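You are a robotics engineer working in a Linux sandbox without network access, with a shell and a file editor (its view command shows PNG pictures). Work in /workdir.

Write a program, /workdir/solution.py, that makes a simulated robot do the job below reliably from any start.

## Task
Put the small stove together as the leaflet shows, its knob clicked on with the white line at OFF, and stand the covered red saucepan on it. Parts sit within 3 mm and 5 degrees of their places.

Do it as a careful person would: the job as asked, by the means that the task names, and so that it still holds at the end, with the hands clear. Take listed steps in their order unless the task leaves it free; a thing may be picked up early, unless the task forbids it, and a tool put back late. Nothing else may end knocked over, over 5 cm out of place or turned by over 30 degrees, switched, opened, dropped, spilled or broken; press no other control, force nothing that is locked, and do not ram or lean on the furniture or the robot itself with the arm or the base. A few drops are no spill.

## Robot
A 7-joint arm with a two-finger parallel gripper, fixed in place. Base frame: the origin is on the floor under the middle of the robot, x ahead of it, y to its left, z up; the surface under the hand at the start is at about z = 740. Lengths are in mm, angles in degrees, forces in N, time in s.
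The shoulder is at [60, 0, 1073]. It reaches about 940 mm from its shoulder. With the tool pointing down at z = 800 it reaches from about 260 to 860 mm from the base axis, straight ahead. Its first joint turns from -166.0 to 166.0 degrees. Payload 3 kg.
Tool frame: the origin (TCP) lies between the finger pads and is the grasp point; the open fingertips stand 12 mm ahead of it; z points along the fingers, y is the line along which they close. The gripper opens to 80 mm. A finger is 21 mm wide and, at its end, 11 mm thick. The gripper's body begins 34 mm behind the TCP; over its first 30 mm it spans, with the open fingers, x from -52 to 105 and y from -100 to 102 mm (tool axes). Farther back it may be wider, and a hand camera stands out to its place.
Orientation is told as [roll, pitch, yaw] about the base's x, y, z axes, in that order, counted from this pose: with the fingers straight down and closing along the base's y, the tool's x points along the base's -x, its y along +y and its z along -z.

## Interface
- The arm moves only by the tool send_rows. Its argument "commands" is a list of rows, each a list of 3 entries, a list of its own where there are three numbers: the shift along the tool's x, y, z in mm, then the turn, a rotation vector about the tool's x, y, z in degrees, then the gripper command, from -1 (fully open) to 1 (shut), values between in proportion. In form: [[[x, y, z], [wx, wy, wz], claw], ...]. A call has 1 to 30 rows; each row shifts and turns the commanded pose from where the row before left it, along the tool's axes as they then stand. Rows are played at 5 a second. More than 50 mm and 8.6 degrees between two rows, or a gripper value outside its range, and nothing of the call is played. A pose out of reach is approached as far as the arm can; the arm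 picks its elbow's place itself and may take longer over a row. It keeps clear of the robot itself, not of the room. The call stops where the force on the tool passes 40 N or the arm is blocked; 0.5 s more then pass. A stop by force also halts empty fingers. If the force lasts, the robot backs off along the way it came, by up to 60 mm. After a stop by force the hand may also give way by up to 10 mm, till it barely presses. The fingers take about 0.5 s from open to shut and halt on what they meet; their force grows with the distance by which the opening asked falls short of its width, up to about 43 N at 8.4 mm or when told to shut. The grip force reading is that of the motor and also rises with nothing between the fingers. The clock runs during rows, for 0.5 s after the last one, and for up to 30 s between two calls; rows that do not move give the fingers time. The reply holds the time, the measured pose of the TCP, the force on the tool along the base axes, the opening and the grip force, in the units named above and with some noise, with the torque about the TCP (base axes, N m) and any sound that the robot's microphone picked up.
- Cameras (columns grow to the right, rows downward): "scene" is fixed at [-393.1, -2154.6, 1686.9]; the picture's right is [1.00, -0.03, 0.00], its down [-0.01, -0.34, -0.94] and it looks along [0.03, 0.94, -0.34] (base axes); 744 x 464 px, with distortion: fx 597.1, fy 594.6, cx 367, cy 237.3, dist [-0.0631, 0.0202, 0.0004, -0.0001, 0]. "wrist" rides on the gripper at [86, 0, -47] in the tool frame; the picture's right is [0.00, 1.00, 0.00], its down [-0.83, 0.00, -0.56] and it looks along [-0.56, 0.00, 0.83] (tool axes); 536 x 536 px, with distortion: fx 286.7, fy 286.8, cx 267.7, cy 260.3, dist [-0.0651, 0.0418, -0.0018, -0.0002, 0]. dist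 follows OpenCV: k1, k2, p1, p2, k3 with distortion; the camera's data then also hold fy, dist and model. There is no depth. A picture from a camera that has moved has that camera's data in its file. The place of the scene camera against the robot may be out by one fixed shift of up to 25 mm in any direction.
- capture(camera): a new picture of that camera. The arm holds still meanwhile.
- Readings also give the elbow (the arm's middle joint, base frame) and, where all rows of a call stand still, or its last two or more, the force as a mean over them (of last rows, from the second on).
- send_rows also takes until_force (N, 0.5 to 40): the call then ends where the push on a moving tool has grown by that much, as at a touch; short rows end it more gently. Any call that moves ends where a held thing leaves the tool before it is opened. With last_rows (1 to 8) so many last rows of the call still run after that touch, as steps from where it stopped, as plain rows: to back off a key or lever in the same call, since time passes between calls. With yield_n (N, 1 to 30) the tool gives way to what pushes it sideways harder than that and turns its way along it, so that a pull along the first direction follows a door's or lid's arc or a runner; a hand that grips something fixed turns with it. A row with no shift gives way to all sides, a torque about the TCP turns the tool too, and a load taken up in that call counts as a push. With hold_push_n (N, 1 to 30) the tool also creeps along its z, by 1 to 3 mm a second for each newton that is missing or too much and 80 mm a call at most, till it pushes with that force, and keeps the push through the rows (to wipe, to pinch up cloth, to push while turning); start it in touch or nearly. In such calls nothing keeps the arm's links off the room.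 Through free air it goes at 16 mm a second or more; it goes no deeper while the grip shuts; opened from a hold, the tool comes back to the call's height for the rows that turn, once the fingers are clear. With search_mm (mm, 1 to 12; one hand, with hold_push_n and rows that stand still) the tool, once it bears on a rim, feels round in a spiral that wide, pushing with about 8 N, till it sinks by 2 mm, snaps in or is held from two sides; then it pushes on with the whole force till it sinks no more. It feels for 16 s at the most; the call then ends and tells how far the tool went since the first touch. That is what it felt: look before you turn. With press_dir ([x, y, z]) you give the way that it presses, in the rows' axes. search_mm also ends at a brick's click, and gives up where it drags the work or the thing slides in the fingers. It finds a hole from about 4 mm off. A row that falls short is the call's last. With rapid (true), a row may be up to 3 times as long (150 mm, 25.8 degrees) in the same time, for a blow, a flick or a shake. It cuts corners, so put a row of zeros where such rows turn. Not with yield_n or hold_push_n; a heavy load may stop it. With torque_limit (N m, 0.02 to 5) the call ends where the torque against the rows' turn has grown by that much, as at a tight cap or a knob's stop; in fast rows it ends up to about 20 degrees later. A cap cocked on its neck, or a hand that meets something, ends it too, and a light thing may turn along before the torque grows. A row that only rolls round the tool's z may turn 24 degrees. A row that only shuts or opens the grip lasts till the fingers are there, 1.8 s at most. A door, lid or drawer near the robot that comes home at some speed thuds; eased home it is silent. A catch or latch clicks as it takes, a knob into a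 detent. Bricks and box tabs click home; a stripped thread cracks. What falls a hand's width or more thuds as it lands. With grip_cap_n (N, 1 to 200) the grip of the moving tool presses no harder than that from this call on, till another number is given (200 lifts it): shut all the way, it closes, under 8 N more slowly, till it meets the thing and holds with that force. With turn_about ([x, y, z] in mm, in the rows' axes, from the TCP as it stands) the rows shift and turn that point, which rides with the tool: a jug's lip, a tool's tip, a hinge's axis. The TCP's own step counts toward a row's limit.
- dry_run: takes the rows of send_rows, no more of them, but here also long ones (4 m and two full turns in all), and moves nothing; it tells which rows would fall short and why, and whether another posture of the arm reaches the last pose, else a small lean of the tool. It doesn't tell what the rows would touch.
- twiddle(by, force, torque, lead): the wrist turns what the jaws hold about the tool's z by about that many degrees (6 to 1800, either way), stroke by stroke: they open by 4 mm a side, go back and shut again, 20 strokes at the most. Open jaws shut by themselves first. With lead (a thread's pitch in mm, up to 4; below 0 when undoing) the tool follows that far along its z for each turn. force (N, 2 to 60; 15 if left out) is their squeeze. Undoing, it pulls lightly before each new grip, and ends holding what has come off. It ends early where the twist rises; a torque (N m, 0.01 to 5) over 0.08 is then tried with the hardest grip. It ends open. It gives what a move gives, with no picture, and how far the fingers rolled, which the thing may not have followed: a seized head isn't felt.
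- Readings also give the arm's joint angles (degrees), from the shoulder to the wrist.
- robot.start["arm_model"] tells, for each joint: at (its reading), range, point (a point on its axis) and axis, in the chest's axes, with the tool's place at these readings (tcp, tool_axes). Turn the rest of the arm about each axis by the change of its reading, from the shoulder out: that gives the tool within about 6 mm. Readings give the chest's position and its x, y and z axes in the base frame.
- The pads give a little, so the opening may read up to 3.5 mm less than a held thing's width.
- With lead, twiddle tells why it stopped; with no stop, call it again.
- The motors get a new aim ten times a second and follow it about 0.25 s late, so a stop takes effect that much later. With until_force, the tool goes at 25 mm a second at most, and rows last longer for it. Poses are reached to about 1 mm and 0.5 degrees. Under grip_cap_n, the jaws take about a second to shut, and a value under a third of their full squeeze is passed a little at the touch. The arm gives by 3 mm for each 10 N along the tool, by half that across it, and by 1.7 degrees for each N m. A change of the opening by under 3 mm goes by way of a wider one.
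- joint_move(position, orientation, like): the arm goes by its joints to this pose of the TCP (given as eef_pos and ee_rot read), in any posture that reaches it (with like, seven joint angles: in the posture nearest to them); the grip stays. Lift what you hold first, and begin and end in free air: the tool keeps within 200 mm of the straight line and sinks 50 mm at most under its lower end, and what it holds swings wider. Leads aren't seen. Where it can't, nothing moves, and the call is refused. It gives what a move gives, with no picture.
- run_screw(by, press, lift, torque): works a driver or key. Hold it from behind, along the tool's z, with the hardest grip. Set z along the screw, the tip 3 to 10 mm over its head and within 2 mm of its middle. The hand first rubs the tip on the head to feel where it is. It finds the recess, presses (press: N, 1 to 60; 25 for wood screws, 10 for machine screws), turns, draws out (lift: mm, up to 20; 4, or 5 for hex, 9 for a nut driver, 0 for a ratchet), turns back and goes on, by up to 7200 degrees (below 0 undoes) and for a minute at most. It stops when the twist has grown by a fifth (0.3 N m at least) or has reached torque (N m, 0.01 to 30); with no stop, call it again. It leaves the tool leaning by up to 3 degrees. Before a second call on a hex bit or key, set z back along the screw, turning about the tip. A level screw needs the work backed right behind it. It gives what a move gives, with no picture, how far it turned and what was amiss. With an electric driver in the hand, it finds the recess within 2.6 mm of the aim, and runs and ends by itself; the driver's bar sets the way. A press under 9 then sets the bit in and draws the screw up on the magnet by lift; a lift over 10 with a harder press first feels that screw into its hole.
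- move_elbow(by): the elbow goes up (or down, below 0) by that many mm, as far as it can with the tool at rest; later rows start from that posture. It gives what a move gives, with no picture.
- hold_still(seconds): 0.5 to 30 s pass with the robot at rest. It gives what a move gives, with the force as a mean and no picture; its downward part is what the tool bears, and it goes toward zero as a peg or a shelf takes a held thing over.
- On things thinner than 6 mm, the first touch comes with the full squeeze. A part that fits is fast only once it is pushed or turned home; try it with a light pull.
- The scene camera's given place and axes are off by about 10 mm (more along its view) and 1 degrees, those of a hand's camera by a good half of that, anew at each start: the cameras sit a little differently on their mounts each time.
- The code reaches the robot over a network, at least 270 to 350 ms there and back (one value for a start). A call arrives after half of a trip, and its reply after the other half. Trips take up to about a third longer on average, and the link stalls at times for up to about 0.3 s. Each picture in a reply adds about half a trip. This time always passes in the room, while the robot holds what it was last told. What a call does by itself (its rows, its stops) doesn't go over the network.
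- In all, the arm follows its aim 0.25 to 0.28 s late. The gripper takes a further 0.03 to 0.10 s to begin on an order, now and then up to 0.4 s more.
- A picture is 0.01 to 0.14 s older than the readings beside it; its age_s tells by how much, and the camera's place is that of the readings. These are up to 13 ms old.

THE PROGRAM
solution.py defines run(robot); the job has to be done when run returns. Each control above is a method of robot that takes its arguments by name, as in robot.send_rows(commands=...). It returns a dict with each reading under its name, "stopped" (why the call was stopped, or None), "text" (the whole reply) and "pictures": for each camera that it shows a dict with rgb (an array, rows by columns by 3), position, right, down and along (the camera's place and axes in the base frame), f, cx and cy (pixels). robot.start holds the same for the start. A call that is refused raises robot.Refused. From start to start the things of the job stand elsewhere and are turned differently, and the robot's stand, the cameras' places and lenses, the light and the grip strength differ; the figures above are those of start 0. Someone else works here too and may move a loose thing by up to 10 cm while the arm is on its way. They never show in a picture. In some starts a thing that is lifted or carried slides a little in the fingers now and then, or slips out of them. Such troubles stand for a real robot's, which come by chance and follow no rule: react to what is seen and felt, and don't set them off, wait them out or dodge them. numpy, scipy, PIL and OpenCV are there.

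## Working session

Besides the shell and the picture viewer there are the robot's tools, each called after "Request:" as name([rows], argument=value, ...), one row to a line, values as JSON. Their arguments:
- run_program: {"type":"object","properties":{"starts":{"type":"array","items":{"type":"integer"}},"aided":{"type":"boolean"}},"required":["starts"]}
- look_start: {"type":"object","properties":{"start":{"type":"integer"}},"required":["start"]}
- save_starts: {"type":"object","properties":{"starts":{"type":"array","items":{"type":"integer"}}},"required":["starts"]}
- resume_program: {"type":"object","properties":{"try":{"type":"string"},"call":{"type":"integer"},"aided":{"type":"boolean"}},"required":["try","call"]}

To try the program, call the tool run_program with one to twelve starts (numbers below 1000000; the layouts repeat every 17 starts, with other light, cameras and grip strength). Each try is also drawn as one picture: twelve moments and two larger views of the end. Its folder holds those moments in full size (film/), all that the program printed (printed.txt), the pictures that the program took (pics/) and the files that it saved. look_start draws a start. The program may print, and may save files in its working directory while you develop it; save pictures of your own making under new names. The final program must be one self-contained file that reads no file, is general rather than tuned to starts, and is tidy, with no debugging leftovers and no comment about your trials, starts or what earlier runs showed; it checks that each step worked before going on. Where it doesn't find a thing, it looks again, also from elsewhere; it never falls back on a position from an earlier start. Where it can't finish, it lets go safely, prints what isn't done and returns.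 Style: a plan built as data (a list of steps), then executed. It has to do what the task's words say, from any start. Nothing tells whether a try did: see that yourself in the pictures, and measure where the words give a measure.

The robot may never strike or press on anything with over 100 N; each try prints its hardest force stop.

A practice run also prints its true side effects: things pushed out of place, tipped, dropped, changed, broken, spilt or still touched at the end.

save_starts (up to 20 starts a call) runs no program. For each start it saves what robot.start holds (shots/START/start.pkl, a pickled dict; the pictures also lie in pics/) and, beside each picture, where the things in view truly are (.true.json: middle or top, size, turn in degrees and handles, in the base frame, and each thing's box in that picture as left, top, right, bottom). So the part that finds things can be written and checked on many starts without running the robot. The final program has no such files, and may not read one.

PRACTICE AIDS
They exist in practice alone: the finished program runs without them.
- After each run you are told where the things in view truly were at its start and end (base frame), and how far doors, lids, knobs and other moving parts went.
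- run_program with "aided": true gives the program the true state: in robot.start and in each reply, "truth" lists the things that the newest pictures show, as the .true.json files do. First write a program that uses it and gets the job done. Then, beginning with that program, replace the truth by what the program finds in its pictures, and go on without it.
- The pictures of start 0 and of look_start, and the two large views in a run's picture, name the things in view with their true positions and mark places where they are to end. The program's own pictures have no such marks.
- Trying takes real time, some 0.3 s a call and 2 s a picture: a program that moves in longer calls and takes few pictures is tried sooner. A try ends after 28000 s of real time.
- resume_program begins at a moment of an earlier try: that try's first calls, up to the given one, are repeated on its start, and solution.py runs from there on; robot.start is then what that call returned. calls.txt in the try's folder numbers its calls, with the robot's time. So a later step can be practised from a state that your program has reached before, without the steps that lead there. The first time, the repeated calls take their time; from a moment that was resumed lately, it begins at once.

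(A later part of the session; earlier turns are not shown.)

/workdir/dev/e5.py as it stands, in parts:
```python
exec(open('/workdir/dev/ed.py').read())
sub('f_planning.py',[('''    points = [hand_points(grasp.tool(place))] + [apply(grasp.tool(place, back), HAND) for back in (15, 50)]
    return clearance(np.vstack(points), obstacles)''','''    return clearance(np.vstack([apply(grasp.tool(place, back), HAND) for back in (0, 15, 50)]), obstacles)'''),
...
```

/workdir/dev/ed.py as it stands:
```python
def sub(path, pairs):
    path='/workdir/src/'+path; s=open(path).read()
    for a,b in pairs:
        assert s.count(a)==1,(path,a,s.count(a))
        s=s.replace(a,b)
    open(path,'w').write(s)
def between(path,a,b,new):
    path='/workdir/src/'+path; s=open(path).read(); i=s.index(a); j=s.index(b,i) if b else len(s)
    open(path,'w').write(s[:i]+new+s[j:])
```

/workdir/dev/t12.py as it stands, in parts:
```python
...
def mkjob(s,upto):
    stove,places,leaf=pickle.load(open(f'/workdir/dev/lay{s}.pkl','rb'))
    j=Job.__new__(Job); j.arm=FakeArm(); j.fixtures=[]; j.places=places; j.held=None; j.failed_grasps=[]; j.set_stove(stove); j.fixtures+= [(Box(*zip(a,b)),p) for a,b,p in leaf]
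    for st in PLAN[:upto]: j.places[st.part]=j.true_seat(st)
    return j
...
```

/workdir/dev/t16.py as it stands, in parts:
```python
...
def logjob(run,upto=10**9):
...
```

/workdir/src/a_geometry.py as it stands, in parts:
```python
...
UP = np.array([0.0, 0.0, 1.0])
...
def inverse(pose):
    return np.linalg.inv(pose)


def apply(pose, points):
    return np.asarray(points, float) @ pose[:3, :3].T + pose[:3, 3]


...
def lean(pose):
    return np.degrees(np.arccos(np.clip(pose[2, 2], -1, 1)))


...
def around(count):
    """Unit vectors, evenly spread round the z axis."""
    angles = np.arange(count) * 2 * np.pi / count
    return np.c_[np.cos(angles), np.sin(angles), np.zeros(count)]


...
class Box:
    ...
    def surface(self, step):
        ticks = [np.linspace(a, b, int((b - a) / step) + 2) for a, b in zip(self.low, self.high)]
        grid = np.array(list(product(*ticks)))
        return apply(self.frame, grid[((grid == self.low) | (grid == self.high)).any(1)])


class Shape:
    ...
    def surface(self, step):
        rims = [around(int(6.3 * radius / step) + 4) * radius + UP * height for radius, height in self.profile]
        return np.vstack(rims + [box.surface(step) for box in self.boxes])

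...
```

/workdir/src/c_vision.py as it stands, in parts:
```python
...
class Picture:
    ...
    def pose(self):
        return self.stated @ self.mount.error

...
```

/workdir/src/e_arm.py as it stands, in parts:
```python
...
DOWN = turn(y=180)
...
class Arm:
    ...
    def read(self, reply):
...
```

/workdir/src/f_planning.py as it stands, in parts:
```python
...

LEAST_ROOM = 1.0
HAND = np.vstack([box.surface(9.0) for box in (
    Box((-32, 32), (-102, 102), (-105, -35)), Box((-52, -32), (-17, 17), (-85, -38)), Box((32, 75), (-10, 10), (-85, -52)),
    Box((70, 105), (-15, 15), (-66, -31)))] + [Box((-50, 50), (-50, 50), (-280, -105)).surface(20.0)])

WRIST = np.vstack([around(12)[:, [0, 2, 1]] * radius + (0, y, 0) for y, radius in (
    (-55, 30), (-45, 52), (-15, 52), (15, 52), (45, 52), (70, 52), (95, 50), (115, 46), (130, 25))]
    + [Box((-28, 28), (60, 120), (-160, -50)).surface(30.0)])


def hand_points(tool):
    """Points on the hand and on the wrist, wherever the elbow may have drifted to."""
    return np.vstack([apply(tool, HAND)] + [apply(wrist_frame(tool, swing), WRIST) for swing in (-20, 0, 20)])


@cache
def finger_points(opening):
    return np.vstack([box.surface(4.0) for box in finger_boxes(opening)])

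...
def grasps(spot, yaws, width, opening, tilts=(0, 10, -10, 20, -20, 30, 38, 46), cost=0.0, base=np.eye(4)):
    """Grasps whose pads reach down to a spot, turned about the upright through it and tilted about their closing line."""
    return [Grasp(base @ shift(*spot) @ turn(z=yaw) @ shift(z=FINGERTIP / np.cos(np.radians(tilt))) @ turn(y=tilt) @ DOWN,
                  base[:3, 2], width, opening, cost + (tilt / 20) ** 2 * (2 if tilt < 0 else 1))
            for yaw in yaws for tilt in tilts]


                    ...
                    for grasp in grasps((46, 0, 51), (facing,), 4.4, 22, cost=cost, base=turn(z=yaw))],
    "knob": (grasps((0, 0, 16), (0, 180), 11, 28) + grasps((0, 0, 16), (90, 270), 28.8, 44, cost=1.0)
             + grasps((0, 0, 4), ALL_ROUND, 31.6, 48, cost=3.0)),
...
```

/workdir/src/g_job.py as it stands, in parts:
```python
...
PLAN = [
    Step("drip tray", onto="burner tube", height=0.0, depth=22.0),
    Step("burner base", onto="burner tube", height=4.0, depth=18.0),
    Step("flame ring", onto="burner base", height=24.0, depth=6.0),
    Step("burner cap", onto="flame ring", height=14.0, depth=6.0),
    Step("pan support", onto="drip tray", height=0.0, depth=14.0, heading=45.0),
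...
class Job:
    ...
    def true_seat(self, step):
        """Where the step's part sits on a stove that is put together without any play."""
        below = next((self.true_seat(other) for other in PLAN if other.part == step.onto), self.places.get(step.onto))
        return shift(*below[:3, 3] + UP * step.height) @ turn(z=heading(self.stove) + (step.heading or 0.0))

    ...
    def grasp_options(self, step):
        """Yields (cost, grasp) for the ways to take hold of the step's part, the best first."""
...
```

```bash
cd /workdir && cat src/c_vision.py src/d_search.py
```

```text
# ---------------------------------------------------------------- pictures

def finger_boxes(opening):
    """Both fingers in the tool frame: the pad, the bend and the root of each."""
    half = opening / 2
    sections = ((10.5, (0, 11), (-9, 12)), (10.5, (2, 18), (-22, -9)), (10.5, (8, 26), (-38, -22)))
    return [Box((-width, width), sorted(side * (half + y) for y in across), z)
            for side in (1, -1) for width, across, z in sections]


class Mount:
    """How far the hand camera sits off its stated place, and how firmly that is known in each direction."""

    def __init__(self):
        self.error = np.eye(4)
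        self.firmness = np.zeros((6, 6))


class Picture:
    STATED_MOUNT = shift(85.75, 0, -47.3) @ turn(y=-34.2) @ turn(z=90)

    def __init__(self, data, opening, mount):
        self.mount, self.opening = mount, opening
        self.rgb = np.ascontiguousarray(data["rgb"], np.uint8)
        self.stated = shift(*data["position"])
        left, _, right = np.linalg.svd(np.array([data["right"], data["down"], data["along"]], float).T)
        self.stated[:3, :3] = left @ right
        self.focal = np.array([data["f"], data.get("fy", data["f"])], float)
        self.centre = np.array([data["cx"], data["cy"]], float)
        self.distortion = np.array(data.get("dist", np.zeros(5)), float)
        self.tool = self.stated @ inverse(self.STATED_MOUNT)
        self.free = self.mask_hand()
        self.carried = []
        self.balanced = (self.rgb / self.white()).astype(np.float32)
        self.tones = cv2.GaussianBlur(np.sqrt(0.85 * self.balanced + 0.02), (0, 0), 0.6)

    @property
    def pose(self):
        return self.stated @ self.mount.error

    @property
    def eye(self):
        return self.pose[:3, 3]

    def white(self):
        """The colour that pale grey things have in this picture."""
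        colours = self.rgb[::4, ::4].reshape(-1, 3).astype(float)
        most, least = colours.max(1), colours.min(1)
        pale = colours[(least > 0.7 * most) & (most > 60) & (most < 245)]
        return np.median(pale, axis=0) if len(pale) > 100 else np.full(3, 150.0)

    def mask_hand(self):
        mask = np.ones(self.rgb.shape[:2], np.uint8)
        for box in finger_boxes(self.opening):
            cv2.fillConvexPoly(mask, cv2.convexHull(self.project(apply(self.tool, box.corners())).astype(np.int32)), 0)
        mask[-45:] = 0
        uncertain = np.array_equal(self.mount.error, np.eye(4))
        size = 51 if uncertain else 7
        return cv2.erode(mask, np.ones((size, size), np.uint8)) > 0

    def project(self, points):
        pose = self.pose
        local = (points - pose[:3, 3]) @ pose[:3, :3]
        depth = np.maximum(local[..., 2], 1e-3)
        x, y = (local[..., 0] / depth).clip(-2, 2), (local[..., 1] / depth).clip(-2, 2)
        k1, k2, p1, p2, k3 = self.distortion
        r2 = x * x + y * y
        gain = 1 + r2 * (k1 + r2 * (k2 + r2 * k3))
        return np.stack([x * gain + 2 * p1 * x * y + p2 * (r2 + 2 * x * x),
                         y * gain + 2 * p2 * x * y + p1 * (r2 + 2 * y * y)], -1) * self.focal + self.centre

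    def rays(self, pixels):
        """Unit directions in the camera's frame."""
        flat = ((pixels - self.centre) / self.focal).reshape(-1, 1, 2)
        flat = cv2.undistortPoints(flat, np.eye(3), self.distortion).reshape(-1, 2)
        return unit(np.c_[flat, np.ones(len(flat))])

    def shows(self, pixels):
        rows, columns = self.free.shape
        u, v = pixels[..., 0], pixels[..., 1]
        inside = (u > 2) & (u < columns - 3) & (v > 2) & (v < rows - 3)
        return inside & self.free[v.clip(0, rows - 1).astype(int), u.clip(0, columns - 1).astype(int)]

    def sees(self, places, screens=()):
        """Which places are in view.  screens are the (shape, pose) of things that may stand in the way."""
        seen = self.shows(self.project(places))
        for screen, frame in [*screens, *self.carried]:
            if seen.any():
                seen[seen] = ~screen.hides(apply(inverse(frame), places[seen]), apply(inverse(frame), self.eye))
        return seen

    def sample(self, pixels, image=None):
        """Colours at a two-dimensional array of pixels."""
        pixels = pixels.astype(np.float32)
        return cv2.remap(self.tones if image is None else image, pixels[..., 0], pixels[..., 1],
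                         cv2.INTER_LINEAR, borderMode=cv2.BORDER_REPLICATE)


def ramp(values, low, high):
    return np.clip((values - low) / (high - low), 0, 1)


def tint(name, colours):
    """How well white-balanced colours answer to the name, from 0 to 1."""
    hue, saturation, value = np.moveaxis(cv2.cvtColor(colours, cv2.COLOR_RGB2HSV), -1, 0)
    if name == "black":
        return ramp(value, 0.7, 0.4) * ramp(saturation * value, 0.14, 0.07)
    if name == "pale":
        return ramp(value, 0.35, 0.55) * ramp(saturation, 0.42, 0.28)
    if name == "brass":
        return ramp(abs(hue - 41), 13, 8) * ramp(saturation, 0.3, 0.5)
    return ramp(abs(wrap(hue - 2)), 15, 9) * ramp(saturation, 0.3, 0.5)


def calibrate(pictures, mount):
    """Finds the camera's mounting error from features that several pictures share.

    Returns the places of those features.
    """
    sift = cv2.SIFT_create(contrastThreshold=0.012)
    features = []
    for picture in pictures:
        grey = cv2.cvtColor(picture.rgb, cv2.COLOR_RGB2GRAY)
        keys, descriptors = sift.detectAndCompute(grey, picture.free.astype(np.uint8))
        if len(keys) > 10:
            features.append((picture, picture.rays(np.array([key.pt for key in keys]) - 0.25), descriptors))
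    matches = []
    for (a, rays_a, keys_a), (b, rays_b, keys_b) in combinations(features, 2):
        for best, second in cv2.BFMatcher().knnMatch(keys_a, keys_b, k=2):
            if best.distance < 0.8 * second.distance:
                matches.append((a.stated, rays_a[best.queryIdx], b.stated, rays_b[best.trainIdx]))
    if len(matches) < 100:
        raise Trouble("too little shows in the pictures to calibrate the camera")
    pose_a, ray_a, pose_b, ray_b = (np.array(column) for column in zip(*matches))

    def crossing(x):
        error = shift(*x[:3]) @ turn(*x[3:])
        a, b = pose_a @ error, pose_b @ error
        way_a, way_b = np.einsum("nij,nj->ni", a[:, :3, :3], ray_a), np.einsum("nij,nj->ni", b[:, :3, :3], ray_b)
        normal, base = np.cross(way_a, way_b), b[:, :3, 3] - a[:, :3, 3]
        size = np.linalg.norm(normal, axis=1) + 1e-9
        depth_a, depth_b = ((np.cross(base, way) * normal).sum(1) / size ** 2 for way in (way_b, way_a))
        miss = (base * normal).sum(1) / size / (np.hypot(depth_a, depth_b) + 1e-9) * pictures[0].focal[0]
        places = a[:, :3, 3] + way_a * depth_a[:, None]
        sound = (np.minimum(depth_a, depth_b) > 80) & (size > 0.1) & (abs(places[:, 2] - TABLE - 130) < 145)
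        return miss, places, sound

    x = np.zeros(6)
    for limit in (14.0, 5.0, 2.0, 1.0):
        miss, places, sound = crossing(x)
        sound &= abs(miss) < limit
        solution = least_squares(lambda x: np.r_[crossing(x)[0][sound], 0.02 * x], x, loss="cauchy", f_scale=limit / 4)
        x = solution.x
    if sound.sum() < 80:
        raise Trouble("the pictures do not agree on the camera's place")
    mount.error, mount.firmness = shift(*x[:3]) @ turn(*x[3:]), np.linalg.qr(solution.jac, mode="r")
    for picture in pictures:
        picture.free = picture.mask_hand()
    return crossing(x)[1][sound]


def recalibrate(sightings, mount, rough):
    """Refines the mounting error from (picture, place) sightings of one landmark, whose height is known.

    Returns the landmark's place.
    """
    pixels = [picture.project(place) for picture, place in sightings]
    error = mount.error

    def misses(x):
        mount.error = error @ shift(*x[:3]) @ turn(*x[3:6])
        seen = [picture.project(rough + x[6:]) - pixel for (picture, _), pixel in zip(sightings, pixels)]
        return np.r_[np.ravel(seen), 0.25 * mount.firmness @ x[:6], 0.8 * x[8]]

    x = least_squares(misses, np.zeros(9), loss="soft_l1", f_scale=0.6).x
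    log("recal", x, misses(x))
    misses(x)
    return rough + x[6:]


# ---------------------------------------------------------------- fitting shapes to pictures

PROFILE_STEP = 0.5
EDGE_CONTRAST = 0.03
RANDOM = np.random.default_rng(0)


def nudged(shape, pose, change):
    """The pose after a shift and a turn about the shape's middle, both in its own frame."""
    middle = shift(z=shape.height / 2)
    return pose @ middle @ shift(*change[:3]) @ turn(*change[3:]) @ inverse(middle)


def edge_profiles(shape, pose, pictures, screens, reach):
    """Edge strength across each visible edge point, and how far a change of pose moves the point across."""
    ticks = np.arange(-reach - PROFILE_STEP, reach + PROFILE_STEP * 1.5, PROFILE_STEP)
    profiles, slopes = [np.zeros((0, len(ticks) - 2))], [np.zeros((0, 6))]
    for picture in pictures:
        eye = apply(inverse(pose), picture.eye)
        points, ways = shape.outline(eye, 3.0 * np.linalg.norm(eye) / picture.focal[0])
        places = apply(pose, points)
        pixels = picture.project(places)
        seen = picture.sees(places, screens)
        if seen.sum() < 6:
            continue
        points, ways, pixels = points[seen], ways[seen], pixels[seen]
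        along = unit(picture.project(apply(pose, points + 0.05 * ways)) - pixels)
        across = along[:, ::-1] * [1, -1]
        line = pixels[:, None] + ticks[:, None] * across[:, None]
        before, after = (picture.sample(line + side * along[:, None]) for side in (-0.8, 0.8))
        rise = np.linalg.norm((before + after)[:, 2:] - (before + after)[:, :-2], axis=-1) / 2
        skew = np.linalg.norm(after - before, axis=-1)[:, 1:-1] / 1.6
        profiles.append(np.maximum(rise - skew, 0))
        moved = [picture.project(apply(nudged(shape, pose, 0.05 * change), points)) for change in np.eye(6)]
        slopes.append(np.stack([((after - pixels) * across).sum(1) / 0.05 for after in moved], 1))
    return np.vstack(profiles), np.vstack(slopes)


def ridges(profiles, blur):
    """Marks the places of the edges in the profiles, nearly regardless of their contrast."""
    peak = profiles >= cv2.dilate(profiles, np.ones((1, 3), np.uint8))
    marks = peak * profiles ** 2 / (profiles ** 2 + EDGE_CONTRAST ** 2)
    widest = int(2.5 * blur / PROFILE_STEP)
    padded = np.pad(marks, ((0, 0), (widest, widest)))
    return np.max([padded[:, widest + k:widest + k + marks.shape[1]] * np.exp(-0.5 * (k * PROFILE_STEP / blur) ** 2)
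                   for k in range(-widest, widest + 1)], axis=0)


@dataclass
class Fit:
    pose: np.ndarray
    score: float = 0.0
    points: int = 0
    colour: float = 0.0


def fit(shape, guess, pictures, spread, screens=()):
    """Fits the shape's edges to the pictures.

    spread is how far the guess may be out along and about its x, y and z.
    The score is the share of the edges that the pictures bear out.
    """
    spread = np.array(spread, float) * [1, 1, 1, 1, 1, bool(shape.period)]
    change = np.zeros(6)
    for scale, blur in ((1.0, 1.6), (0.4, 1.0)):
        reach = 30 * scale
        profiles, slopes = edge_profiles(shape, nudged(shape, guess, change), pictures, screens, reach)
        if len(profiles) < 15:
            return Fit(guess)
        some = slice(None, None, len(profiles) // 500 + 1)
        marks, slopes = ridges(profiles[some], blur), slopes[some]
        best = np.zeros((1, 6))
        for count, size in ((3000, 0.6), (1000, 0.25), (600, 0.1)):
            trials = best[RANDOM.integers(len(best), size=count)] + RANDOM.normal(size=(count, 6)) * spread * scale * size
            trials = np.vstack([best, trials])
            index = np.rint((trials @ slopes.T + reach) / PROFILE_STEP).astype(int).clip(0, marks.shape[1] - 1)
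            merit = marks[np.arange(len(marks)), index].mean(1)
            merit -= 0.01 * (((change + trials) / (spread + 1e-9)) ** 2).sum(1)
            best = trials[np.argsort(-merit)[:12]]
        change += best[0]
    for blur in (1.2, 0.8, 0.8):
        reach = 4.0
        profiles, slopes = edge_profiles(shape, nudged(shape, guess, change), pictures, screens, reach)
        if len(profiles) < 15:
            return Fit(guess)
        rows = np.arange(len(profiles))
        ticks = np.arange(profiles.shape[1]) * PROFILE_STEP - reach
        merit = ridges(profiles, 0.1) * np.exp(-0.5 * (ticks / blur) ** 2)
        index = merit[:, 1:-1].argmax(1) + 1
        left, top, right = (profiles[rows, index + k] for k in (-1, 0, 1))
        offset = ticks[index] + PROFILE_STEP * ((right - left) / (2 * (2 * top - left - right) + 1e-9)).clip(-0.5, 0.5)
        weight = merit[rows, index]
        stiffness = 4.0 / (spread + 1e-4) ** 2
        change += np.linalg.solve((slopes.T * weight) @ slopes + np.diag(stiffness),
                                  (slopes.T * weight) @ offset - stiffness * change)
    return Fit(nudged(shape, guess, change), float(weight.mean()), len(weight))


def fit_widening(shape, guess, pictures, spreads, screens):
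    """Fits with each spread in turn, going on from the last fit only where the next is clearly better."""
    best = fit(shape, guess, pictures, spreads[0], screens)
    for spread in spreads[1:]:
        result = fit(shape, best.pose, pictures, spread, screens)
        if result.score > best.score + 0.08 and result.points > 0.6 * best.points:
            best = result
    return best


# ---------------------------------------------------------------- searching

class Plan:
    """The pictures redrawn as one view from above of a level area."""

    def __init__(self, pictures, frame, half_size, cell, screens=()):
        self.frame, self.cell = frame, cell
        y, x = np.meshgrid(*(np.arange(-half, half + cell / 2, cell) for half in half_size[::-1]))
        self.places = apply(frame, np.stack([x, y, np.zeros_like(x)], -1))
        self.views = []
        for picture in pictures:
            sight = picture.eye - self.places
            distance = np.linalg.norm(sight, axis=-1)
            weight = picture.sees(self.places, screens) * ((sight[..., 2] / distance) ** 2 * 300 / distance) ** 2
            if weight.any():
                self.views.append((picture, picture.project(self.places), weight.astype(np.float32)))
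        self.weight = sum(weight for _, _, weight in self.views) + np.full(x.shape, 1e-3, np.float32)

    def mean(self, measure):
        total = sum(weight * measure(picture, pixels) for picture, pixels, weight in self.views)
        return total / self.weight

    def tint(self, name):
        return self.mean(lambda picture, pixels: tint(name, picture.sample(pixels, picture.balanced)))

    def roundness(self, radii):
        """How much of circles of these radii shows round each place."""
        def directions(picture, pixels):
            tones = picture.sample(pixels)
            gx, gy = (cv2.Sobel(tones, -1, dx, 1 - dx, scale=0.25) for dx in (0, 1))
            return ((gx + 1j * gy) ** 2).sum(-1) / ((gx ** 2 + gy ** 2).sum(-1) + 0.07 ** 2)

        edges = self.mean(directions)
        offsets = self.offsets(max(radii) + 4)
        kernel = sum(np.exp(-0.5 * ((abs(offsets) - radius) / 1.2) ** 2) / radius ** 0.5 for radius in radii)
        kernel = kernel / kernel.sum() * np.exp(2j * np.angle(offsets))
        return self.correlate(edges.real, kernel.real) + self.correlate(edges.imag, kernel.imag)

    def offsets(self, half_size):
        ticks = np.arange(-int(half_size / self.cell), int(half_size / self.cell) + 1) * self.cell
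        return ticks[:, None] + 1j * ticks

    @staticmethod
    def correlate(values, kernel):
        return cv2.filter2D(np.float32(values), -1, np.float32(kernel), borderType=cv2.BORDER_CONSTANT)

    def peaks(self, values, count, least):
        """The places of the highest local maxima."""
        tops = (values >= cv2.dilate(values, np.ones((9, 9), np.uint8))) & (values > max(least, 0.3 * values.max()))
        return self.places[tops][np.argsort(-values[tops])[:count]]


def find_board(pictures):
    """The rough frame of the stove, from the white board that it stands on; None if that does not show."""
    plan = Plan(pictures, shift(300, 0, BOARD), (900, 1200), 6.0)
    pale = (2 * plan.tint("pale") - 1) * (plan.weight > 0.01)
    best = (0.45, None)
    for yaw in np.arange(-90, 90, 1.5):
        local = plan.offsets(500) * np.exp(-1j * np.radians(yaw))
        beyond = np.maximum(abs(local.real) - 185, abs(local.imag) - 420)
        inner, outer = (beyond < 0) & (beyond > -60), (beyond > 0) & (beyond < 40)
        match = plan.correlate(pale, (inner / inner.sum() - outer / outer.sum()) / 2)
        if match.max() > best[0]:
            best = (match.max(), shift(*plan.places.reshape(-1, 3)[match.argmax()]) @ turn(z=yaw))
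    frame = best[1]
    if frame is None:
        return None
    return frame @ turn(z=0 if frame[:3, 0] @ frame[:3, 3] > 0 else 180) @ shift(x=30)


def best_views(pictures, pose, shape, screens, count=4):
    """The pictures that show a shape at this pose best."""
    spots = apply(pose, around(12) * shape.radius + UP * shape.height)
    worth = [picture.sees(spots, screens).mean() ** 2 / apart(picture.pose, pose) for picture in pictures]
    return [pictures[i] for i in np.argsort(worth)[::-1][:count] if worth[i] > 0]


def find_stove(pictures, rough):
    """The stove's frame, from its burner tube and its spindle; None if they do not show."""
    found = []
    for shape, place, radii, height in ((TUBE, shift(z=DECK), (9.4, 13.8), 21), (SPINDLE, SPINDLE_PLACE, (11.8,), 2)):
        plan = Plan(pictures, rough @ place @ shift(z=height), (130, 130), 1.0)
        guesses = [shift(*spot - UP * height) for spot in plan.peaks(plan.roundness(radii), 3, 0.05)]
        found.append([fit(shape, guess, best_views(pictures, guess, shape, (), 6), (2, 2, 1, 0, 0, 0)) for guess in guesses])
    span = np.hypot(*SPINDLE_PLACE[:2, 3])
    pairs = [(tube, spindle) for tube, spindle in product(*found)
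             if abs(apart(tube.pose, spindle.pose) - span) < 3 and min(tube.score, spindle.score) > 0.25]
    if not pairs:
        return None
    tube, spindle = max(pairs, key=lambda pair: pair[0].score + pair[1].score)
    return stove_frame(tube.pose, spindle.pose)


def stove_frame(tube, spindle):
    yaw = bearing(spindle[:3, 3] - tube[:3, 3]) - bearing(SPINDLE_PLACE[:3, 3])
    return shift(*tube[:2, 3], BOARD) @ turn(z=wrap(yaw))


def find_leaflet(spots, stove):
    """The leaflet's stand as (box, pose), from the places of the features on its face."""
    local = apply(inverse(stove), spots)
    local = local[(local[:, 0] > 150) & (local[:, 0] < 520) & (local[:, 2] > 35) & (abs(local[:, 1]) < 400)]
    slope = np.tan(np.radians(29))
    foot, yaw, sides = 180.0, 0.0, (-300, 300)
    if len(local) > 20:
        feet = local[:, 0] - slope * local[:, 2]
        line = least_squares(lambda x: feet - x[0] - x[1] * local[:, 1], [np.median(feet), 0], loss="cauchy", f_scale=3)
        across = np.percentile(local[abs(line.fun) < 10, 1], [1, 99]) if (abs(line.fun) < 10).sum() > 15 else None
        if across is not None:
            foot, yaw, sides = line.x[0], -np.degrees(line.x[1]), (across[1] - 425, across[0] + 425)
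    return Box((0, 150), sides, (-60, 300)), stove @ shift(x=foot) @ turn(z=yaw) @ turn(y=29)


def colour_match(part, pose, pictures, screens):
    """How well the part's worst group of coloured spots shows at this pose."""
    shares = []
    for name, spots in part.colours:
        values = [np.zeros(0)]
        for picture in pictures:
            places = apply(pose, spots)
            seen = picture.sees(places, screens)
            values.append(tint(name, picture.sample(picture.project(places)[None], picture.balanced))[0][seen])
        values = np.concatenate(values)
        if len(values) > 3:
            shares.append(values.mean())
    return float(min(shares, default=0.0))


def merit(result):
    return result.score * (0.2 + result.colour)


def examine(part, guess, pictures, spread, screens=()):
    result = fit(part.shape, guess, pictures, spread, screens)
    result.colour = colour_match(part, result.pose, pictures, screens)
    return result


def convincing(result):
    return result.score > 0.3 and result.colour > 0.45


def borne_out(result):
    """Whether a close fit shows the part.  A share of a short outline is soon met by chance, so there colour counts too."""
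    return result.score > 0.56 or (result.score > 0.33 and (result.points > 200 or convincing(result)))


def identify(part, guess, pictures, screens):
    """Fits the part round a rough place, whichever way it is turned."""
    yaws = [0]
    if part.shape is KNOB:
        yaws = range(0, 360, 30)
    elif part.shape.period:
        yaws = [max(np.arange(0, part.shape.period, 2.0),
                    key=lambda yaw: colour_match(part, guess @ turn(z=yaw), pictures, screens))]
    spread = np.array([4, 4, 4, part.steepest * 0.7, part.steepest * 0.7, 15 if part.shape is KNOB else 4])
    result = max((examine(part, guess @ turn(z=yaw), pictures, spread, screens) for yaw in yaws), key=merit)
    again = [examine(part, result.pose, pictures, spread * scale, screens) for scale in (0.8, 0.4)]
    return max(result, *again, key=merit)


def search(part, pictures, area, half_size, screens):
    """Fits the part to the likeliest places on a level area; the best first."""
    radii, height = part.rims
    name, spots = part.colours[0]
    plan = Plan(pictures, area @ shift(z=height), half_size, 1.5, [screen for screen in screens if isinstance(screen[0], Box)])
    if not plan.views:
        return []
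    inner, outer = np.hypot(spots[:, 0], spots[:, 1]).min() - 1, np.hypot(spots[:, 0], spots[:, 1]).max() + 1
    ring = (abs(plan.offsets(outer)) >= inner) & (abs(plan.offsets(outer)) <= outer)
    likely = (plan.roundness(radii) + 0.02).clip(0) * plan.correlate(plan.tint(name), ring / ring.sum()) ** 2
    results = []
    for spot in plan.peaks(likely, 5, 0.015):
        guess = shift(*spot - UP * height)
        if any(shape in (KNOB, CAP) and apart(guess, pose) < 20 for shape, pose in screens):
            continue
        results.append(identify(part, guess, best_views(pictures, guess, part.shape, screens), screens))
        if results[-1].score > 0.62 and results[-1].colour > 0.75:
            break
    return sorted(results, key=merit, reverse=True)
```

```bash
cd /workdir && ls runs | tail -12 && cat dev/x5.py && cat runs/025_*/printed.txt | head -60; cat dev/full.py dev/tail_dev.py dev/ed.py
```

```text
021_start7
021_start8
022_start15
022_start5
022_start8
022_start9
023_start0
023_start1
023_start5
023_start9
024_start0
025_start0
def run(robot):
    arm = Arm(Counting(robot)); arm.picture()
    stove = shift(*STOVE_XY, 746) @ turn(z=STOVE_YAW)
    corner = stove @ shift(-155, 120, 75)
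    arm.move(shift(z=120) @ arm.pose); arm.grip(0)
    global log
    log = lambda *w: None
    for yaw in (90, -90):
        arm.move(corner @ shift(-60, 30, 150) @ turn(z=yaw) @ DOWN)
        for X in (18, 28, 36, 42, 48):
            row = []
            for Y in (25, 68, 78, 92):
                at = lambda z: corner @ shift(-Y, X, -z) @ turn(z=yaw) @ DOWN
                arm.move(at(22), stride=12.0); arm.settle(at(22))
                st = arm.follow([at(58)], 1.5, until_force=3)
                p = apply(inverse(arm.pose), corner[:3, 3])
                row.append(f"({p[0]:.0f},{p[1]:.0f}) " + (f"{-p[2]:3.0f}" if st else "  -"))
                arm.move(at(22), stride=8.0)
                if not st: break
            print(*row)
        arm.move(corner @ shift(-60, 30, 150) @ turn(z=yaw) @ DOWN)
STOVE_XY, STOVE_YAW = (517.4, 67.2), 0.8
(18,-25)  33 (19,-67)  34 (17,-78)  34 (19,-92)  34
(28,-26)  34 (29,-68)  34 (27,-78)  34 (29,-92)  34
(36,-25)  44 (36,-68)  46 (36,-78)  53 (35,-92)   -
(43,-25)  51 (42,-68)  54 (42,-78)   -
(47,-25)   -
(-17,24)  26 (-19,69)  28 (-17,77)  30 (-17,92)  34
(-29,25)  31 (-27,68)  31 (-28,78)  34 (-27,92)  34
Traceback (most recent call last):
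  File "solution.py", line 1736, in run
    arm.move(at(22), stride=12.0); arm.settle(at(22))
    ~~~~~~~~^^^^^^^^^^^^^^^^^^^^^
  File "solution.py", line 910, in move
    raise OutOfReach("the arm fell short of a pose")
<run_path>.OutOfReach: the arm fell short of a pose
_lines = []
def log(*words):
    line = f"#{CALLS[0]} " + " ".join(map(_fmt, words)); _lines.append(line)
    open("log.txt", "w").write("\n".join(_lines) + "\n")
    if words and str(words[0]).startswith("TROUBLE"): print(line[:130])
_run = run
def run(robot):
    _run(Counting(robot)); print("cpu", round(time.process_time()))
    if "small steel stove" in TRUTH:
        st = TRUTH["small steel stove"]; F = shift(*st["centre"][:2], 746) @ turn(z=st["yaw"] + 90) @ shift(24.5, 10, 0); o = []
        for n, back, x, y, z, yaw, per in (("drip tray",0,0,0,828,0,0),("burner base",0,0,0,840,0,0),("brass flame ring",0,0,0,859,0,0),("burner cap",0,0,0,871,0,0),("small pan support",0,0,0,853,0,90),("stove knob",0,-123,-82,837,0,360),("red saucepan",58,0,0,926,160,360),("red saucepan lid",0,0,0,967,0,0)):
            t = TRUTH.get(n)
            if t is None: o.append("?"); continue
            c = np.array(t["centre"]) - back * turn(z=t["yaw"])[:3, 0]
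            o.append(f"{n.split()[-1]} {np.hypot(*(c - apply(F, (x, y, 0)))[:2]):.1f}/{c[2] - z:.0f}" + (f"/{wrap(t['yaw'] - st['yaw'] - yaw, per):.0f}d" if per else "") + (f" TILT{t['tilt']}" if t.get("tilt") else ""))
        print(" | ".join(o))


# ================= development only
import pickle, time, traceback
np.set_printoptions(precision=2, suppress=True, linewidth=200)
def _fmt(w):
    if isinstance(w, Fit): return f"[s{w.score:.2f} c{w.colour:.2f} n{w.points}]"
    if isinstance(w, np.ndarray) and w.shape == (4, 4): return f"({' '.join(f'{v:.1f}' for v in w[:3,3])}|{' '.join(f'{v:.1f}' for v in rotation_vector(w))})"
    if isinstance(w, np.ndarray): return "[" + " ".join(f"{v:.1f}" for v in w) + "]"
    return str(w)[:400]
CALLS = [0]; ARM = []; TRUTH = {}
def log(*words): print(f"#{CALLS[0]}", *map(_fmt, words))
class Counting:
    def __init__(s, r): s._r = r; s.start = r.start; s.Refused = r.Refused
    def __getattr__(s, n):
        def f(**k):
            CALLS[0] += 1
            r = getattr(s._r, n)(**k)
            for t in r.get("truth") or []:
                if "centre" in t: TRUTH[t["name"]] = t
            if n == "send_rows":
                extra = " | ".join(l for l in r["text"].split("\n") if l.split(":")[0] not in ("time", "eef_pos", "ee_rot", "contact_force", "moment", "grip_width", "gripper_force", "joint angles", "elbow", "chest position", "chest axes", "joints allow a turn about the tool's z of", "mean force"))
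                ARM.append(f"#{CALLS[0]} {len(k['commands'])}r {r['eef_pos']} {r['ee_rot']} F{r['contact_force']} w{r['grip_width']} q{r['joint angles']} {extra[:300]}")
                open("arm.txt", "w").write("\n".join(ARM) + "\n")
            return r
        return f
def dump(job, tag):
    pickle.dump(dict(stove=job.stove, leaflet=[(f[0].low, f[0].high, f[1]) for f in job.fixtures[3:]], places=job.places, held=None, error=job.arm.mount.error, claw=job.arm.claw, calls=CALLS[0]), open(f"state_{CALLS[0]}.pkl", "wb"))
    log("state", tag)
def load(job, path):
    d = pickle.load(open(path, "rb"))
    job.stove, job.places, job.held, job.arm.mount.error, job.arm.claw = d["stove"], d["places"], d["held"], d["error"], d["claw"]
    job.fixtures = [(box, job.stove) for box in (STOVE_BODY, STOVE_INLET, WORK_BOARD)] + [(Box(*zip(a, b)), p) for a, b, p in d["leaflet"]]
    CALLS[0] = d["calls"]
def tries(job, f, *a):
    for k in range(3):
        try: return f(*a)
        except Trouble as t:
            log('TROUBLE', t)
            if job.held: raise
            job.arm.grip(job.arm.opening+10); job.arm.move(shift(z=60) @ job.arm.pose); job.arm.grip(80)
FITS = []
_measure = Job.measure
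def _recording(self, name, guess, pictures, spread, *more, **k):
    r = _measure(self, name, guess, pictures, spread, *more, **k)
    FITS.append(dict(call=CALLS[0], name=name, guess=guess, spread=spread, pose=r, pics=[(p.stated[:3, 3], p.opening) for p in pictures], error=self.arm.mount.error))
    pickle.dump(FITS, open("fits.pkl", "wb"))
    return r
Job.measure = _recording
def sub(path, pairs):
    path='/workdir/src/'+path; s=open(path).read()
    for a,b in pairs:
        assert s.count(a)==1,(path,a,s.count(a))
        s=s.replace(a,b)
    open(path,'w').write(s)
def between(path,a,b,new):
    path='/workdir/src/'+path; s=open(path).read(); i=s.index(a); j=s.index(b,i) if b else len(s)
    open(path,'w').write(s[:i]+new+s[j:])
```

```bash
cd /workdir && cat dev/t12.py dev/t27.py dev/t31.py dev/t22.py dev/t16.py dev/lib.py; nproc; free -g
```

```text
exec(open('/workdir/dev/lib.py').read())
class FakeArm:
    opening=80
    def can_follow(s,*g): return True
def log(*w): pass
def mkjob(s,upto):
    stove,places,leaf=pickle.load(open(f'/workdir/dev/lay{s}.pkl','rb'))
    j=Job.__new__(Job); j.arm=FakeArm(); j.fixtures=[]; j.places=places; j.held=None; j.failed_grasps=[]; j.set_stove(stove); j.fixtures+= [(Box(*zip(a,b)),p) for a,b,p in leaf]
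    for st in PLAN[:upto]: j.places[st.part]=j.true_seat(st)
    return j
if __name__=='__main__' and len(sys.argv)>1 and sys.argv[1]=='go':
  for s,name,ups in ((5,'knob',(4,5)),(6,'knob',(4,5)),(0,'knob',(4,5)),(13,'knob',(4,5)),(1,'knob',(4,5)),(15,'flame ring',(2,))):
    for up in ups:
        j=mkjob(s,up); place=j.places[name]; others=j.obstacles(name); R=[]
        for g in GRASPS[name]:
            tool=g.tool(place)
            if twist(tool)>155: continue
            R.append((min(clearance(apply(tool,HAND),others),(712-stretch(tool))),clearance(apply(tool,finger_points(round(g.opening))),others),stretch(tool),g.width,lean(g.pose@DOWN),heading(inverse(j.stove)@tool@DOWN),g))
        R=[r for r in R if r[1]>.8]
        R.sort(key=lambda r:-r[0])
        print(s,up,name)
        for r in R[:3]: print('    ',np.array(r[:6]),[round(clearance(apply(r[6].tool(place),HAND),[o]),0) for o in others[:4]])
exec(open('/workdir/dev/t16.py').read().split('if len(sys.argv)')[0])
for s in map(int,sys.argv[1:]):
    for k in (0,5):
        if s in (8,10):
            j=logjob(f'021_start{s}',80)
            for q in PLAN[:k]: j.places[q.part]=j.true_seat(q)
        else: j=mkjob(s,k)
        place=j.places['knob']; others=j.obstacles('knob')
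        c,g=next(j.grasp_options(PLAN[5]),(np.inf,None))
        print(s,k,apply(inverse(j.stove),place[:3,3]).round(0),'hd',round(heading(j.stove)),'radial',round(bearing(place[:3,3]-SHOULDER)-heading(j.stove)),'vert stretch',round(stretch(place@shift(z=30)@DOWN)),
          f"cost {c:5.1f} lean {lean(place@g.pose@DOWN):2.0f} room {way_room(g,place,others):.1f} st {stretch(g.tool(place)):.0f}" if g else 'NONE',flush=True)
exec(open('/workdir/dev/t16.py').read().split('if len(sys.argv)')[0])
j=logjob(sys.argv[1],60)
for q in PLAN[:int(sys.argv[2])]: j.places[q.part]=j.true_seat(q)
place=j.places['knob']; others=j.obstacles('knob'); print(len(HAND),len(WRIST))
for lim in PINCH_LIMITS:
    t=time.time(); g=pinch('knob',place,others,*lim); tool=g.tool(place)
    print(lim,'tip',apply(inverse(j.stove)@tool,[0,0,12]).round(0),'rot',rotation_vector(inverse(j.stove)@tool@DOWN).round(0),'room',round(way_room(g,place,others),1),'fing',round(clearance(apply(tool,finger_points(round(g.opening))),others),1),'st',round(stretch(tool)),round(stretch(g.tool(place,HOVER))),'tw',round(twist(tool)),round(time.time()-t),flush=True)
exec(open('/workdir/dev/t16.py').read().split('if len(sys.argv)')[0])
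t=time.time()
for s in (0,1,2,3,4,5,6,7,9,11,12,13,15,8,10):
    o=[]
    for k,st in enumerate(PLAN):
        if s in (8,10):
            j=logjob(f'021_start{s}',80)
            for q in PLAN[:k]: j.places[q.part]=j.true_seat(q)
        else: j=mkjob(s,k)
        if st.part not in j.places: o.append('--'); continue
        c,g=next(j.grasp_options(st),(np.inf,None))
        o.append(f"{c:5.1f}/{lean(j.places[st.part]@g.pose@DOWN):2.0f}" if g else 'NONE')
    print(s,*o,round(time.time()-t),flush=True)
exec(open('/workdir/dev/t12.py').read())
import re
def logjob(run,upto=10**9):
    L=open(glob.glob(f'/workdir/runs/{run}*/log.txt')[0]).read().split('\n')
    P=lambda l:(lambda v:shift(*v[:3])@turn(*v[3:]))([float(x) for x in re.findall(r'\(([^()]*\|[^()]*)\)',l)[-1].replace('|',' ').split()])
    stove=P([l for l in L if ' stove (' in l][0])
    j=Job.__new__(Job); j.arm=FakeArm(); j.fixtures=[]; j.places={}; j.held=None; j.failed_grasps=[]; j.set_stove(stove); j.fixtures+=[(Box((0,150),(-260,260),(-60,300)),stove@shift(230)@turn(y=29))]
    for l in L:
        m=re.match(r'#(\d+) found (.*) \[',l)
        if m and int(m[1])<=upto: j.places[m[2]]=stove@P(l)
    return j
if len(sys.argv)==1:
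  j=logjob('021_start8'); name='drip tray'; place=j.places[name]; others=j.obstacles(name); names=['body','inlet','board','leaf']+[n for n in j.places if n!=name]
  for g in GRASPS[name][::3]:
    tool=g.tool(place); c=[clearance(apply(tool,HAND),[o]) for o in others]
    if min(c)>-25 and stretch(tool)<730: print(round(bearing(apply(inverse(j.stove),tool[:3,3])-apply(inverse(j.stove),place[:3,3]))),round(tool[2,0],1),'st',round(stretch(tool)),'tw',round(twist(tool)),round(min(c)),names[np.argmin(c)],round(way_room(g,place,others)))
import glob,pickle,sys,time
for f in sorted(glob.glob('/workdir/src/[a-y]_*.py')): exec(compile(open(f).read(),f,'exec'))
np.set_printoptions(precision=2,suppress=True,linewidth=200)
def overlay(pic,items,c,w,px=300):
    """crop round world point c, w mm wide, with model edges"""
    u=pic.project(np.array(c,float)); d=np.linalg.norm(pic.eye-c); half=w/2/d*287; s=px/(2*half)
    M=np.array([[-s,0,px/2+s*u[0]],[0,-s,px/2+s*u[1]]])
    im=cv2.warpAffine((255*(pic.rgb/255.)**.7).astype(np.uint8),M,(px,px),flags=cv2.INTER_CUBIC)
    for shape,pose in items:
        pts,_=shape.outline(apply(inverse(pose),pic.eye),w/60)
        q=pic.project(apply(pose,pts)); ok=pic.shows(q)
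        for (x,y),o in zip(q@M[:,:2].T+M[:,2],ok): cv2.circle(im,(int(x*16),int(y*16)),14,(0,255,0) if o else (255,0,255),-1,cv2.LINE_AA,4)
    return im
def save(ims,cols,name='a'):
    ims=list(ims)
    while len(ims)%cols: ims.append(ims[0]*0)
    cv2.imwrite(f'/workdir/pics/{name}.png',np.vstack([np.hstack(ims[i:i+cols]) for i in range(0,len(ims),cols)])[:,:,::-1])
def desc(p): return f"{p[:3,3]} lean {lean(p):.1f} hd {heading(p):.1f}"
import json,os
def runpic(run,n,mount,opening=80):
    f=f'/workdir/runs/{run}/pics/{n:03d}_wrist'
    d=json.load(open(f+'.json')); d['rgb']=cv2.imread(f+'.png')[:,:,::-1]
    return Picture(d,opening,mount)
def runpics(run): return sorted(int(os.path.basename(f)[:-10]) for f in glob.glob(f'/workdir/runs/{run}/pics/*_wrist.png'))
def runmount(f):
    m=Mount(); m.error=pickle.load(open(f,'rb'))['error']; return m
def runfits(run):
    F=pickle.load(open(glob.glob(f'/workdir/runs/{run}*/fits.pkl')[0],'rb')); run=os.path.basename(os.path.dirname(glob.glob(f'/workdir/runs/{run}*/fits.pkl')[0]))
    N=runpics(run); pos=np.array([json.load(open(f'/workdir/runs/{run}/pics/{n:03d}_wrist.json'))['position'] for n in N])
    for f in F:
        m=Mount(); m.error=f['error']
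        f['load']=lambda f=f,m=m:[runpic(run,N[np.linalg.norm(pos-p,axis=1).argmin()],m,o) for p,o in f['pics']]
    return F
def polish(shape,pose,P,spread):
    change=np.zeros(6); spread=np.array(spread,float)*[1,1,1,1,1,bool(shape.period)]
    for blur in (1.2,.8,.8):
        profiles,slopes=edge_profiles(shape,nudged(shape,pose,change),P,(),4.0); rows=np.arange(len(profiles)); ticks=np.arange(profiles.shape[1])*PROFILE_STEP-4
        merit=ridges(profiles,0.1)*np.exp(-0.5*(ticks/blur)**2); index=merit[:,1:-1].argmax(1)+1
        left,top,right=(profiles[rows,index+k] for k in (-1,0,1)); offset=ticks[index]+PROFILE_STEP*((right-left)/(2*(2*top-left-right)+1e-9)).clip(-.5,.5); weight=merit[rows,index]
        st=4/(spread+1e-4)**2; change+=np.linalg.solve((slopes.T*weight)@slopes+np.diag(st),(slopes.T*weight)@offset-st*change)
    return Fit(nudged(shape,pose,change),weight.mean(),len(weight))
def tune(mk,x,DATA,steps=(.3,.15)):
    def ev(x): S=mk(x); return [polish(S,g,P,sp) for P,g,sp in DATA]
    x=np.array(x,float); best=np.mean([r.score for r in ev(x)]); print(x,best)
    for st in steps:
        for i in range(len(x)):
            for d in (st,-st):
                for k in range(6):
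                    y=x.copy(); y[i]+=d; sc=np.mean([r.score for r in ev(y)])
                    if sc>best+.001: best,x=sc,y
                    else: break
        print(x,best)
    return x,ev(x)
2
               total        used        free      shared  buff/cache   available
Mem:               3           0           3           0           0           3
Swap:              0           0           0
```

```bash
cd /workdir && cp -r src dev/src_bak_$(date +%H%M) && cat > /tmp/e1.py <<'EOF'
exec(open('/workdir/dev/ed.py').read())
between('f_planning.py','LEAST_ROOM = 1.0','def hand_points', '''LEAST_ROOM = 1.0


def drum(sections, count):
    """Points on circles of (y, radius) round the y axis."""
    return np.vstack([around(count)[:, [0, 2, 1]] * radius + (0, y, 0) for y, radius in sections])


HAND = np.vstack([
    Box((-31, 31), (-102, 102), (-105, -34)).surface(10.0), Box((32, 105), (-15, 15), (-85, -46)).surface(10.0),
    Box((-50, 50), (-50, 50), (-280, -105)).surface(25.0),
    drum([(y, np.sqrt((53 if y > 0 else 51) ** 2 - max(0, abs(y) - 60) ** 2)) for y in range(-105, 106, 10)], 32) - UP * 77])
WRIST = np.vstack([
    drum([(-55, 30), (-45, 52), (-15, 52), (15, 52), (45, 52), (70, 52), (95, 50), (115, 46), (130, 25)], 12),
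    Box((-28, 28), (60, 120), (-160, -50)).surface(30.0)])


''')
sub('f_planning.py',[
('''"knob": (grasps((0, 0, 16), (0, 180), 11, 28) + grasps((0, 0, 16), (90, 270), 28.8, 44, cost=1.0)''',
 '''"knob": (grasps((0, 0, 18.5), (0, 180), 11, 28) + grasps((0, 0, 18.5), (90, 270), 28.8, 44, cost=1.0)'''),
])
EOF
python3 /tmp/e1.py && cat > dev/t32.py <<'EOF'
exec(open('/workdir/dev/t16.py').read().split('if len(sys.argv)')[0])
print(len(HAND),len(WRIST))
def job(s,k):
    if s in (8,10):
        j=logjob(f'021_start{s}',80)
        for q in PLAN[:k]: j.places[q.part]=j.true_seat(q)
        return j
    return mkjob(s,k)
if len(sys.argv)>1 and sys.argv[1]=='firm':
  PINCH_LIMITS=()
  for s in (0,1,2,3,4,5,6,7,8,9,10,11,12,13,15):
    o=[]
    for k,st in enumerate(PLAN):
        j=job(s,k)
        if st.part not in j.places: o.append('    --  '); continue
        c,g=next(j.grasp_options(st),(np.inf,None))
        o.append(f"{c:5.1f}/{lean(j.places[st.part]@g.pose@DOWN):2.0f}" if g else '  NONE  ')
    j=job(s,0); c,g=next(j.grasp_options(PLAN[5]),(np.inf,None))
    print(f'{s:2d}',*o,'| knob first',round(c,1),apply(inverse(j.stove),j.places['knob'][:3,3]).round(0),flush=True)
EOF
time python3 dev/t32.py firm; ls dev/lay*.pkl
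```

```text
1822 162
 0   2.8/24   0.0/ 0   2.7/29   0.1/ 2   0.0/ 0   8.0/29   1.2/ 0   0.4/10 | knob first 7.5 [146.  74.  -0.]
 1   2.0/24   0.0/14   1.5/10   0.2/ 2   0.0/ 0   4.8/10   1.3/ 0   0.4/10 | knob first 3.4 [191.   7.  -5.]
 2   1.0/24   0.0/12   0.0/15   2.6/25   0.1/ 3   7.3/37   1.3/ 0   0.4/10 | knob first 6.2 [ -2. 164.   1.]
 3   1.1/23   0.5/ 5   5.4/12   0.1/ 2   0.0/ 0  19.7/11   1.3/ 0   0.0/ 1 | knob first 14.4 [154. 194.   1.]
 4   1.4/23   0.0/ 1   0.0/ 1   0.7/ 8   0.0/ 1  14.6/40   1.3/ 0   0.4/10 | knob first 4.1 [161. 189.  -2.]
 5   2.3/23   0.0/ 1   0.6/ 8   3.0/ 8   0.5/10   NONE     1.5/ 0   0.4/10 | knob first inf [140. 133.  -1.]
 6   1.1/24   0.0/10   0.0/ 2   0.5/ 3   0.0/ 0  15.0/22   1.3/ 0   0.4/10 | knob first 6.9 [164. 100.  -3.]
 7   2.1/24   3.3/23   0.0/ 1   0.1/21   0.0/ 3   0.9/ 1   1.3/ 0   0.4/10 | knob first 0.9 [  8. 271.  -0.]
 8   2.1/24   0.0/ 0   1.7/12   0.1/ 3   0.4/ 3  54.6/10   1.4/ 0   0.4/10 | knob first 43.6 [149.  50.  -0.]
 9   1.8/23   0.0/ 0   0.5/10     --     0.0/ 0   6.7/ 9   1.1/ 0   0.0/ 0 | knob first 2.1 [123. 180.  -0.]
10   1.0/24   0.0/ 1   2.6/ 9   0.1/ 6   0.0/ 0   NONE     1.3/ 0   0.4/10 | knob first 30.9 [140.  33.   0.]
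11   1.8/24   0.0/11   0.0/ 1   2.6/13   0.0/ 0   1.8/20   1.3/ 0   0.4/10 | knob first 1.8 [105. 185.   0.]
12   1.3/24   0.0/ 0   2.5/20   0.1/32   0.2/ 0   6.6/10   1.3/ 0   0.4/10 | knob first 6.6 [  3. 172.   1.]
13   1.9/24   0.0/ 1   0.0/ 0   0.1/ 3   0.0/ 3  14.9/20   1.3/ 0   0.4/10 | knob first 2.9 [ 66. 163.  -0.]
15   1.3/24   0.0/ 0   7.6/45   0.1/22   0.0/ 3   2.2/11   1.3/ 0   0.0/ 0 | knob first 2.2 [196.  79.  -6.]
dev/lay0.pkl
dev/lay1.pkl
dev/lay11.pkl
dev/lay12.pkl
dev/lay13.pkl
dev/lay15.pkl
dev/lay2.pkl
dev/lay3.pkl
dev/lay4.pkl
dev/lay5.pkl
dev/lay6.pkl
dev/lay7.pkl
dev/lay9.pkl
real	1m10.888s
user	1m10.562s
sys	0m0.240s
```

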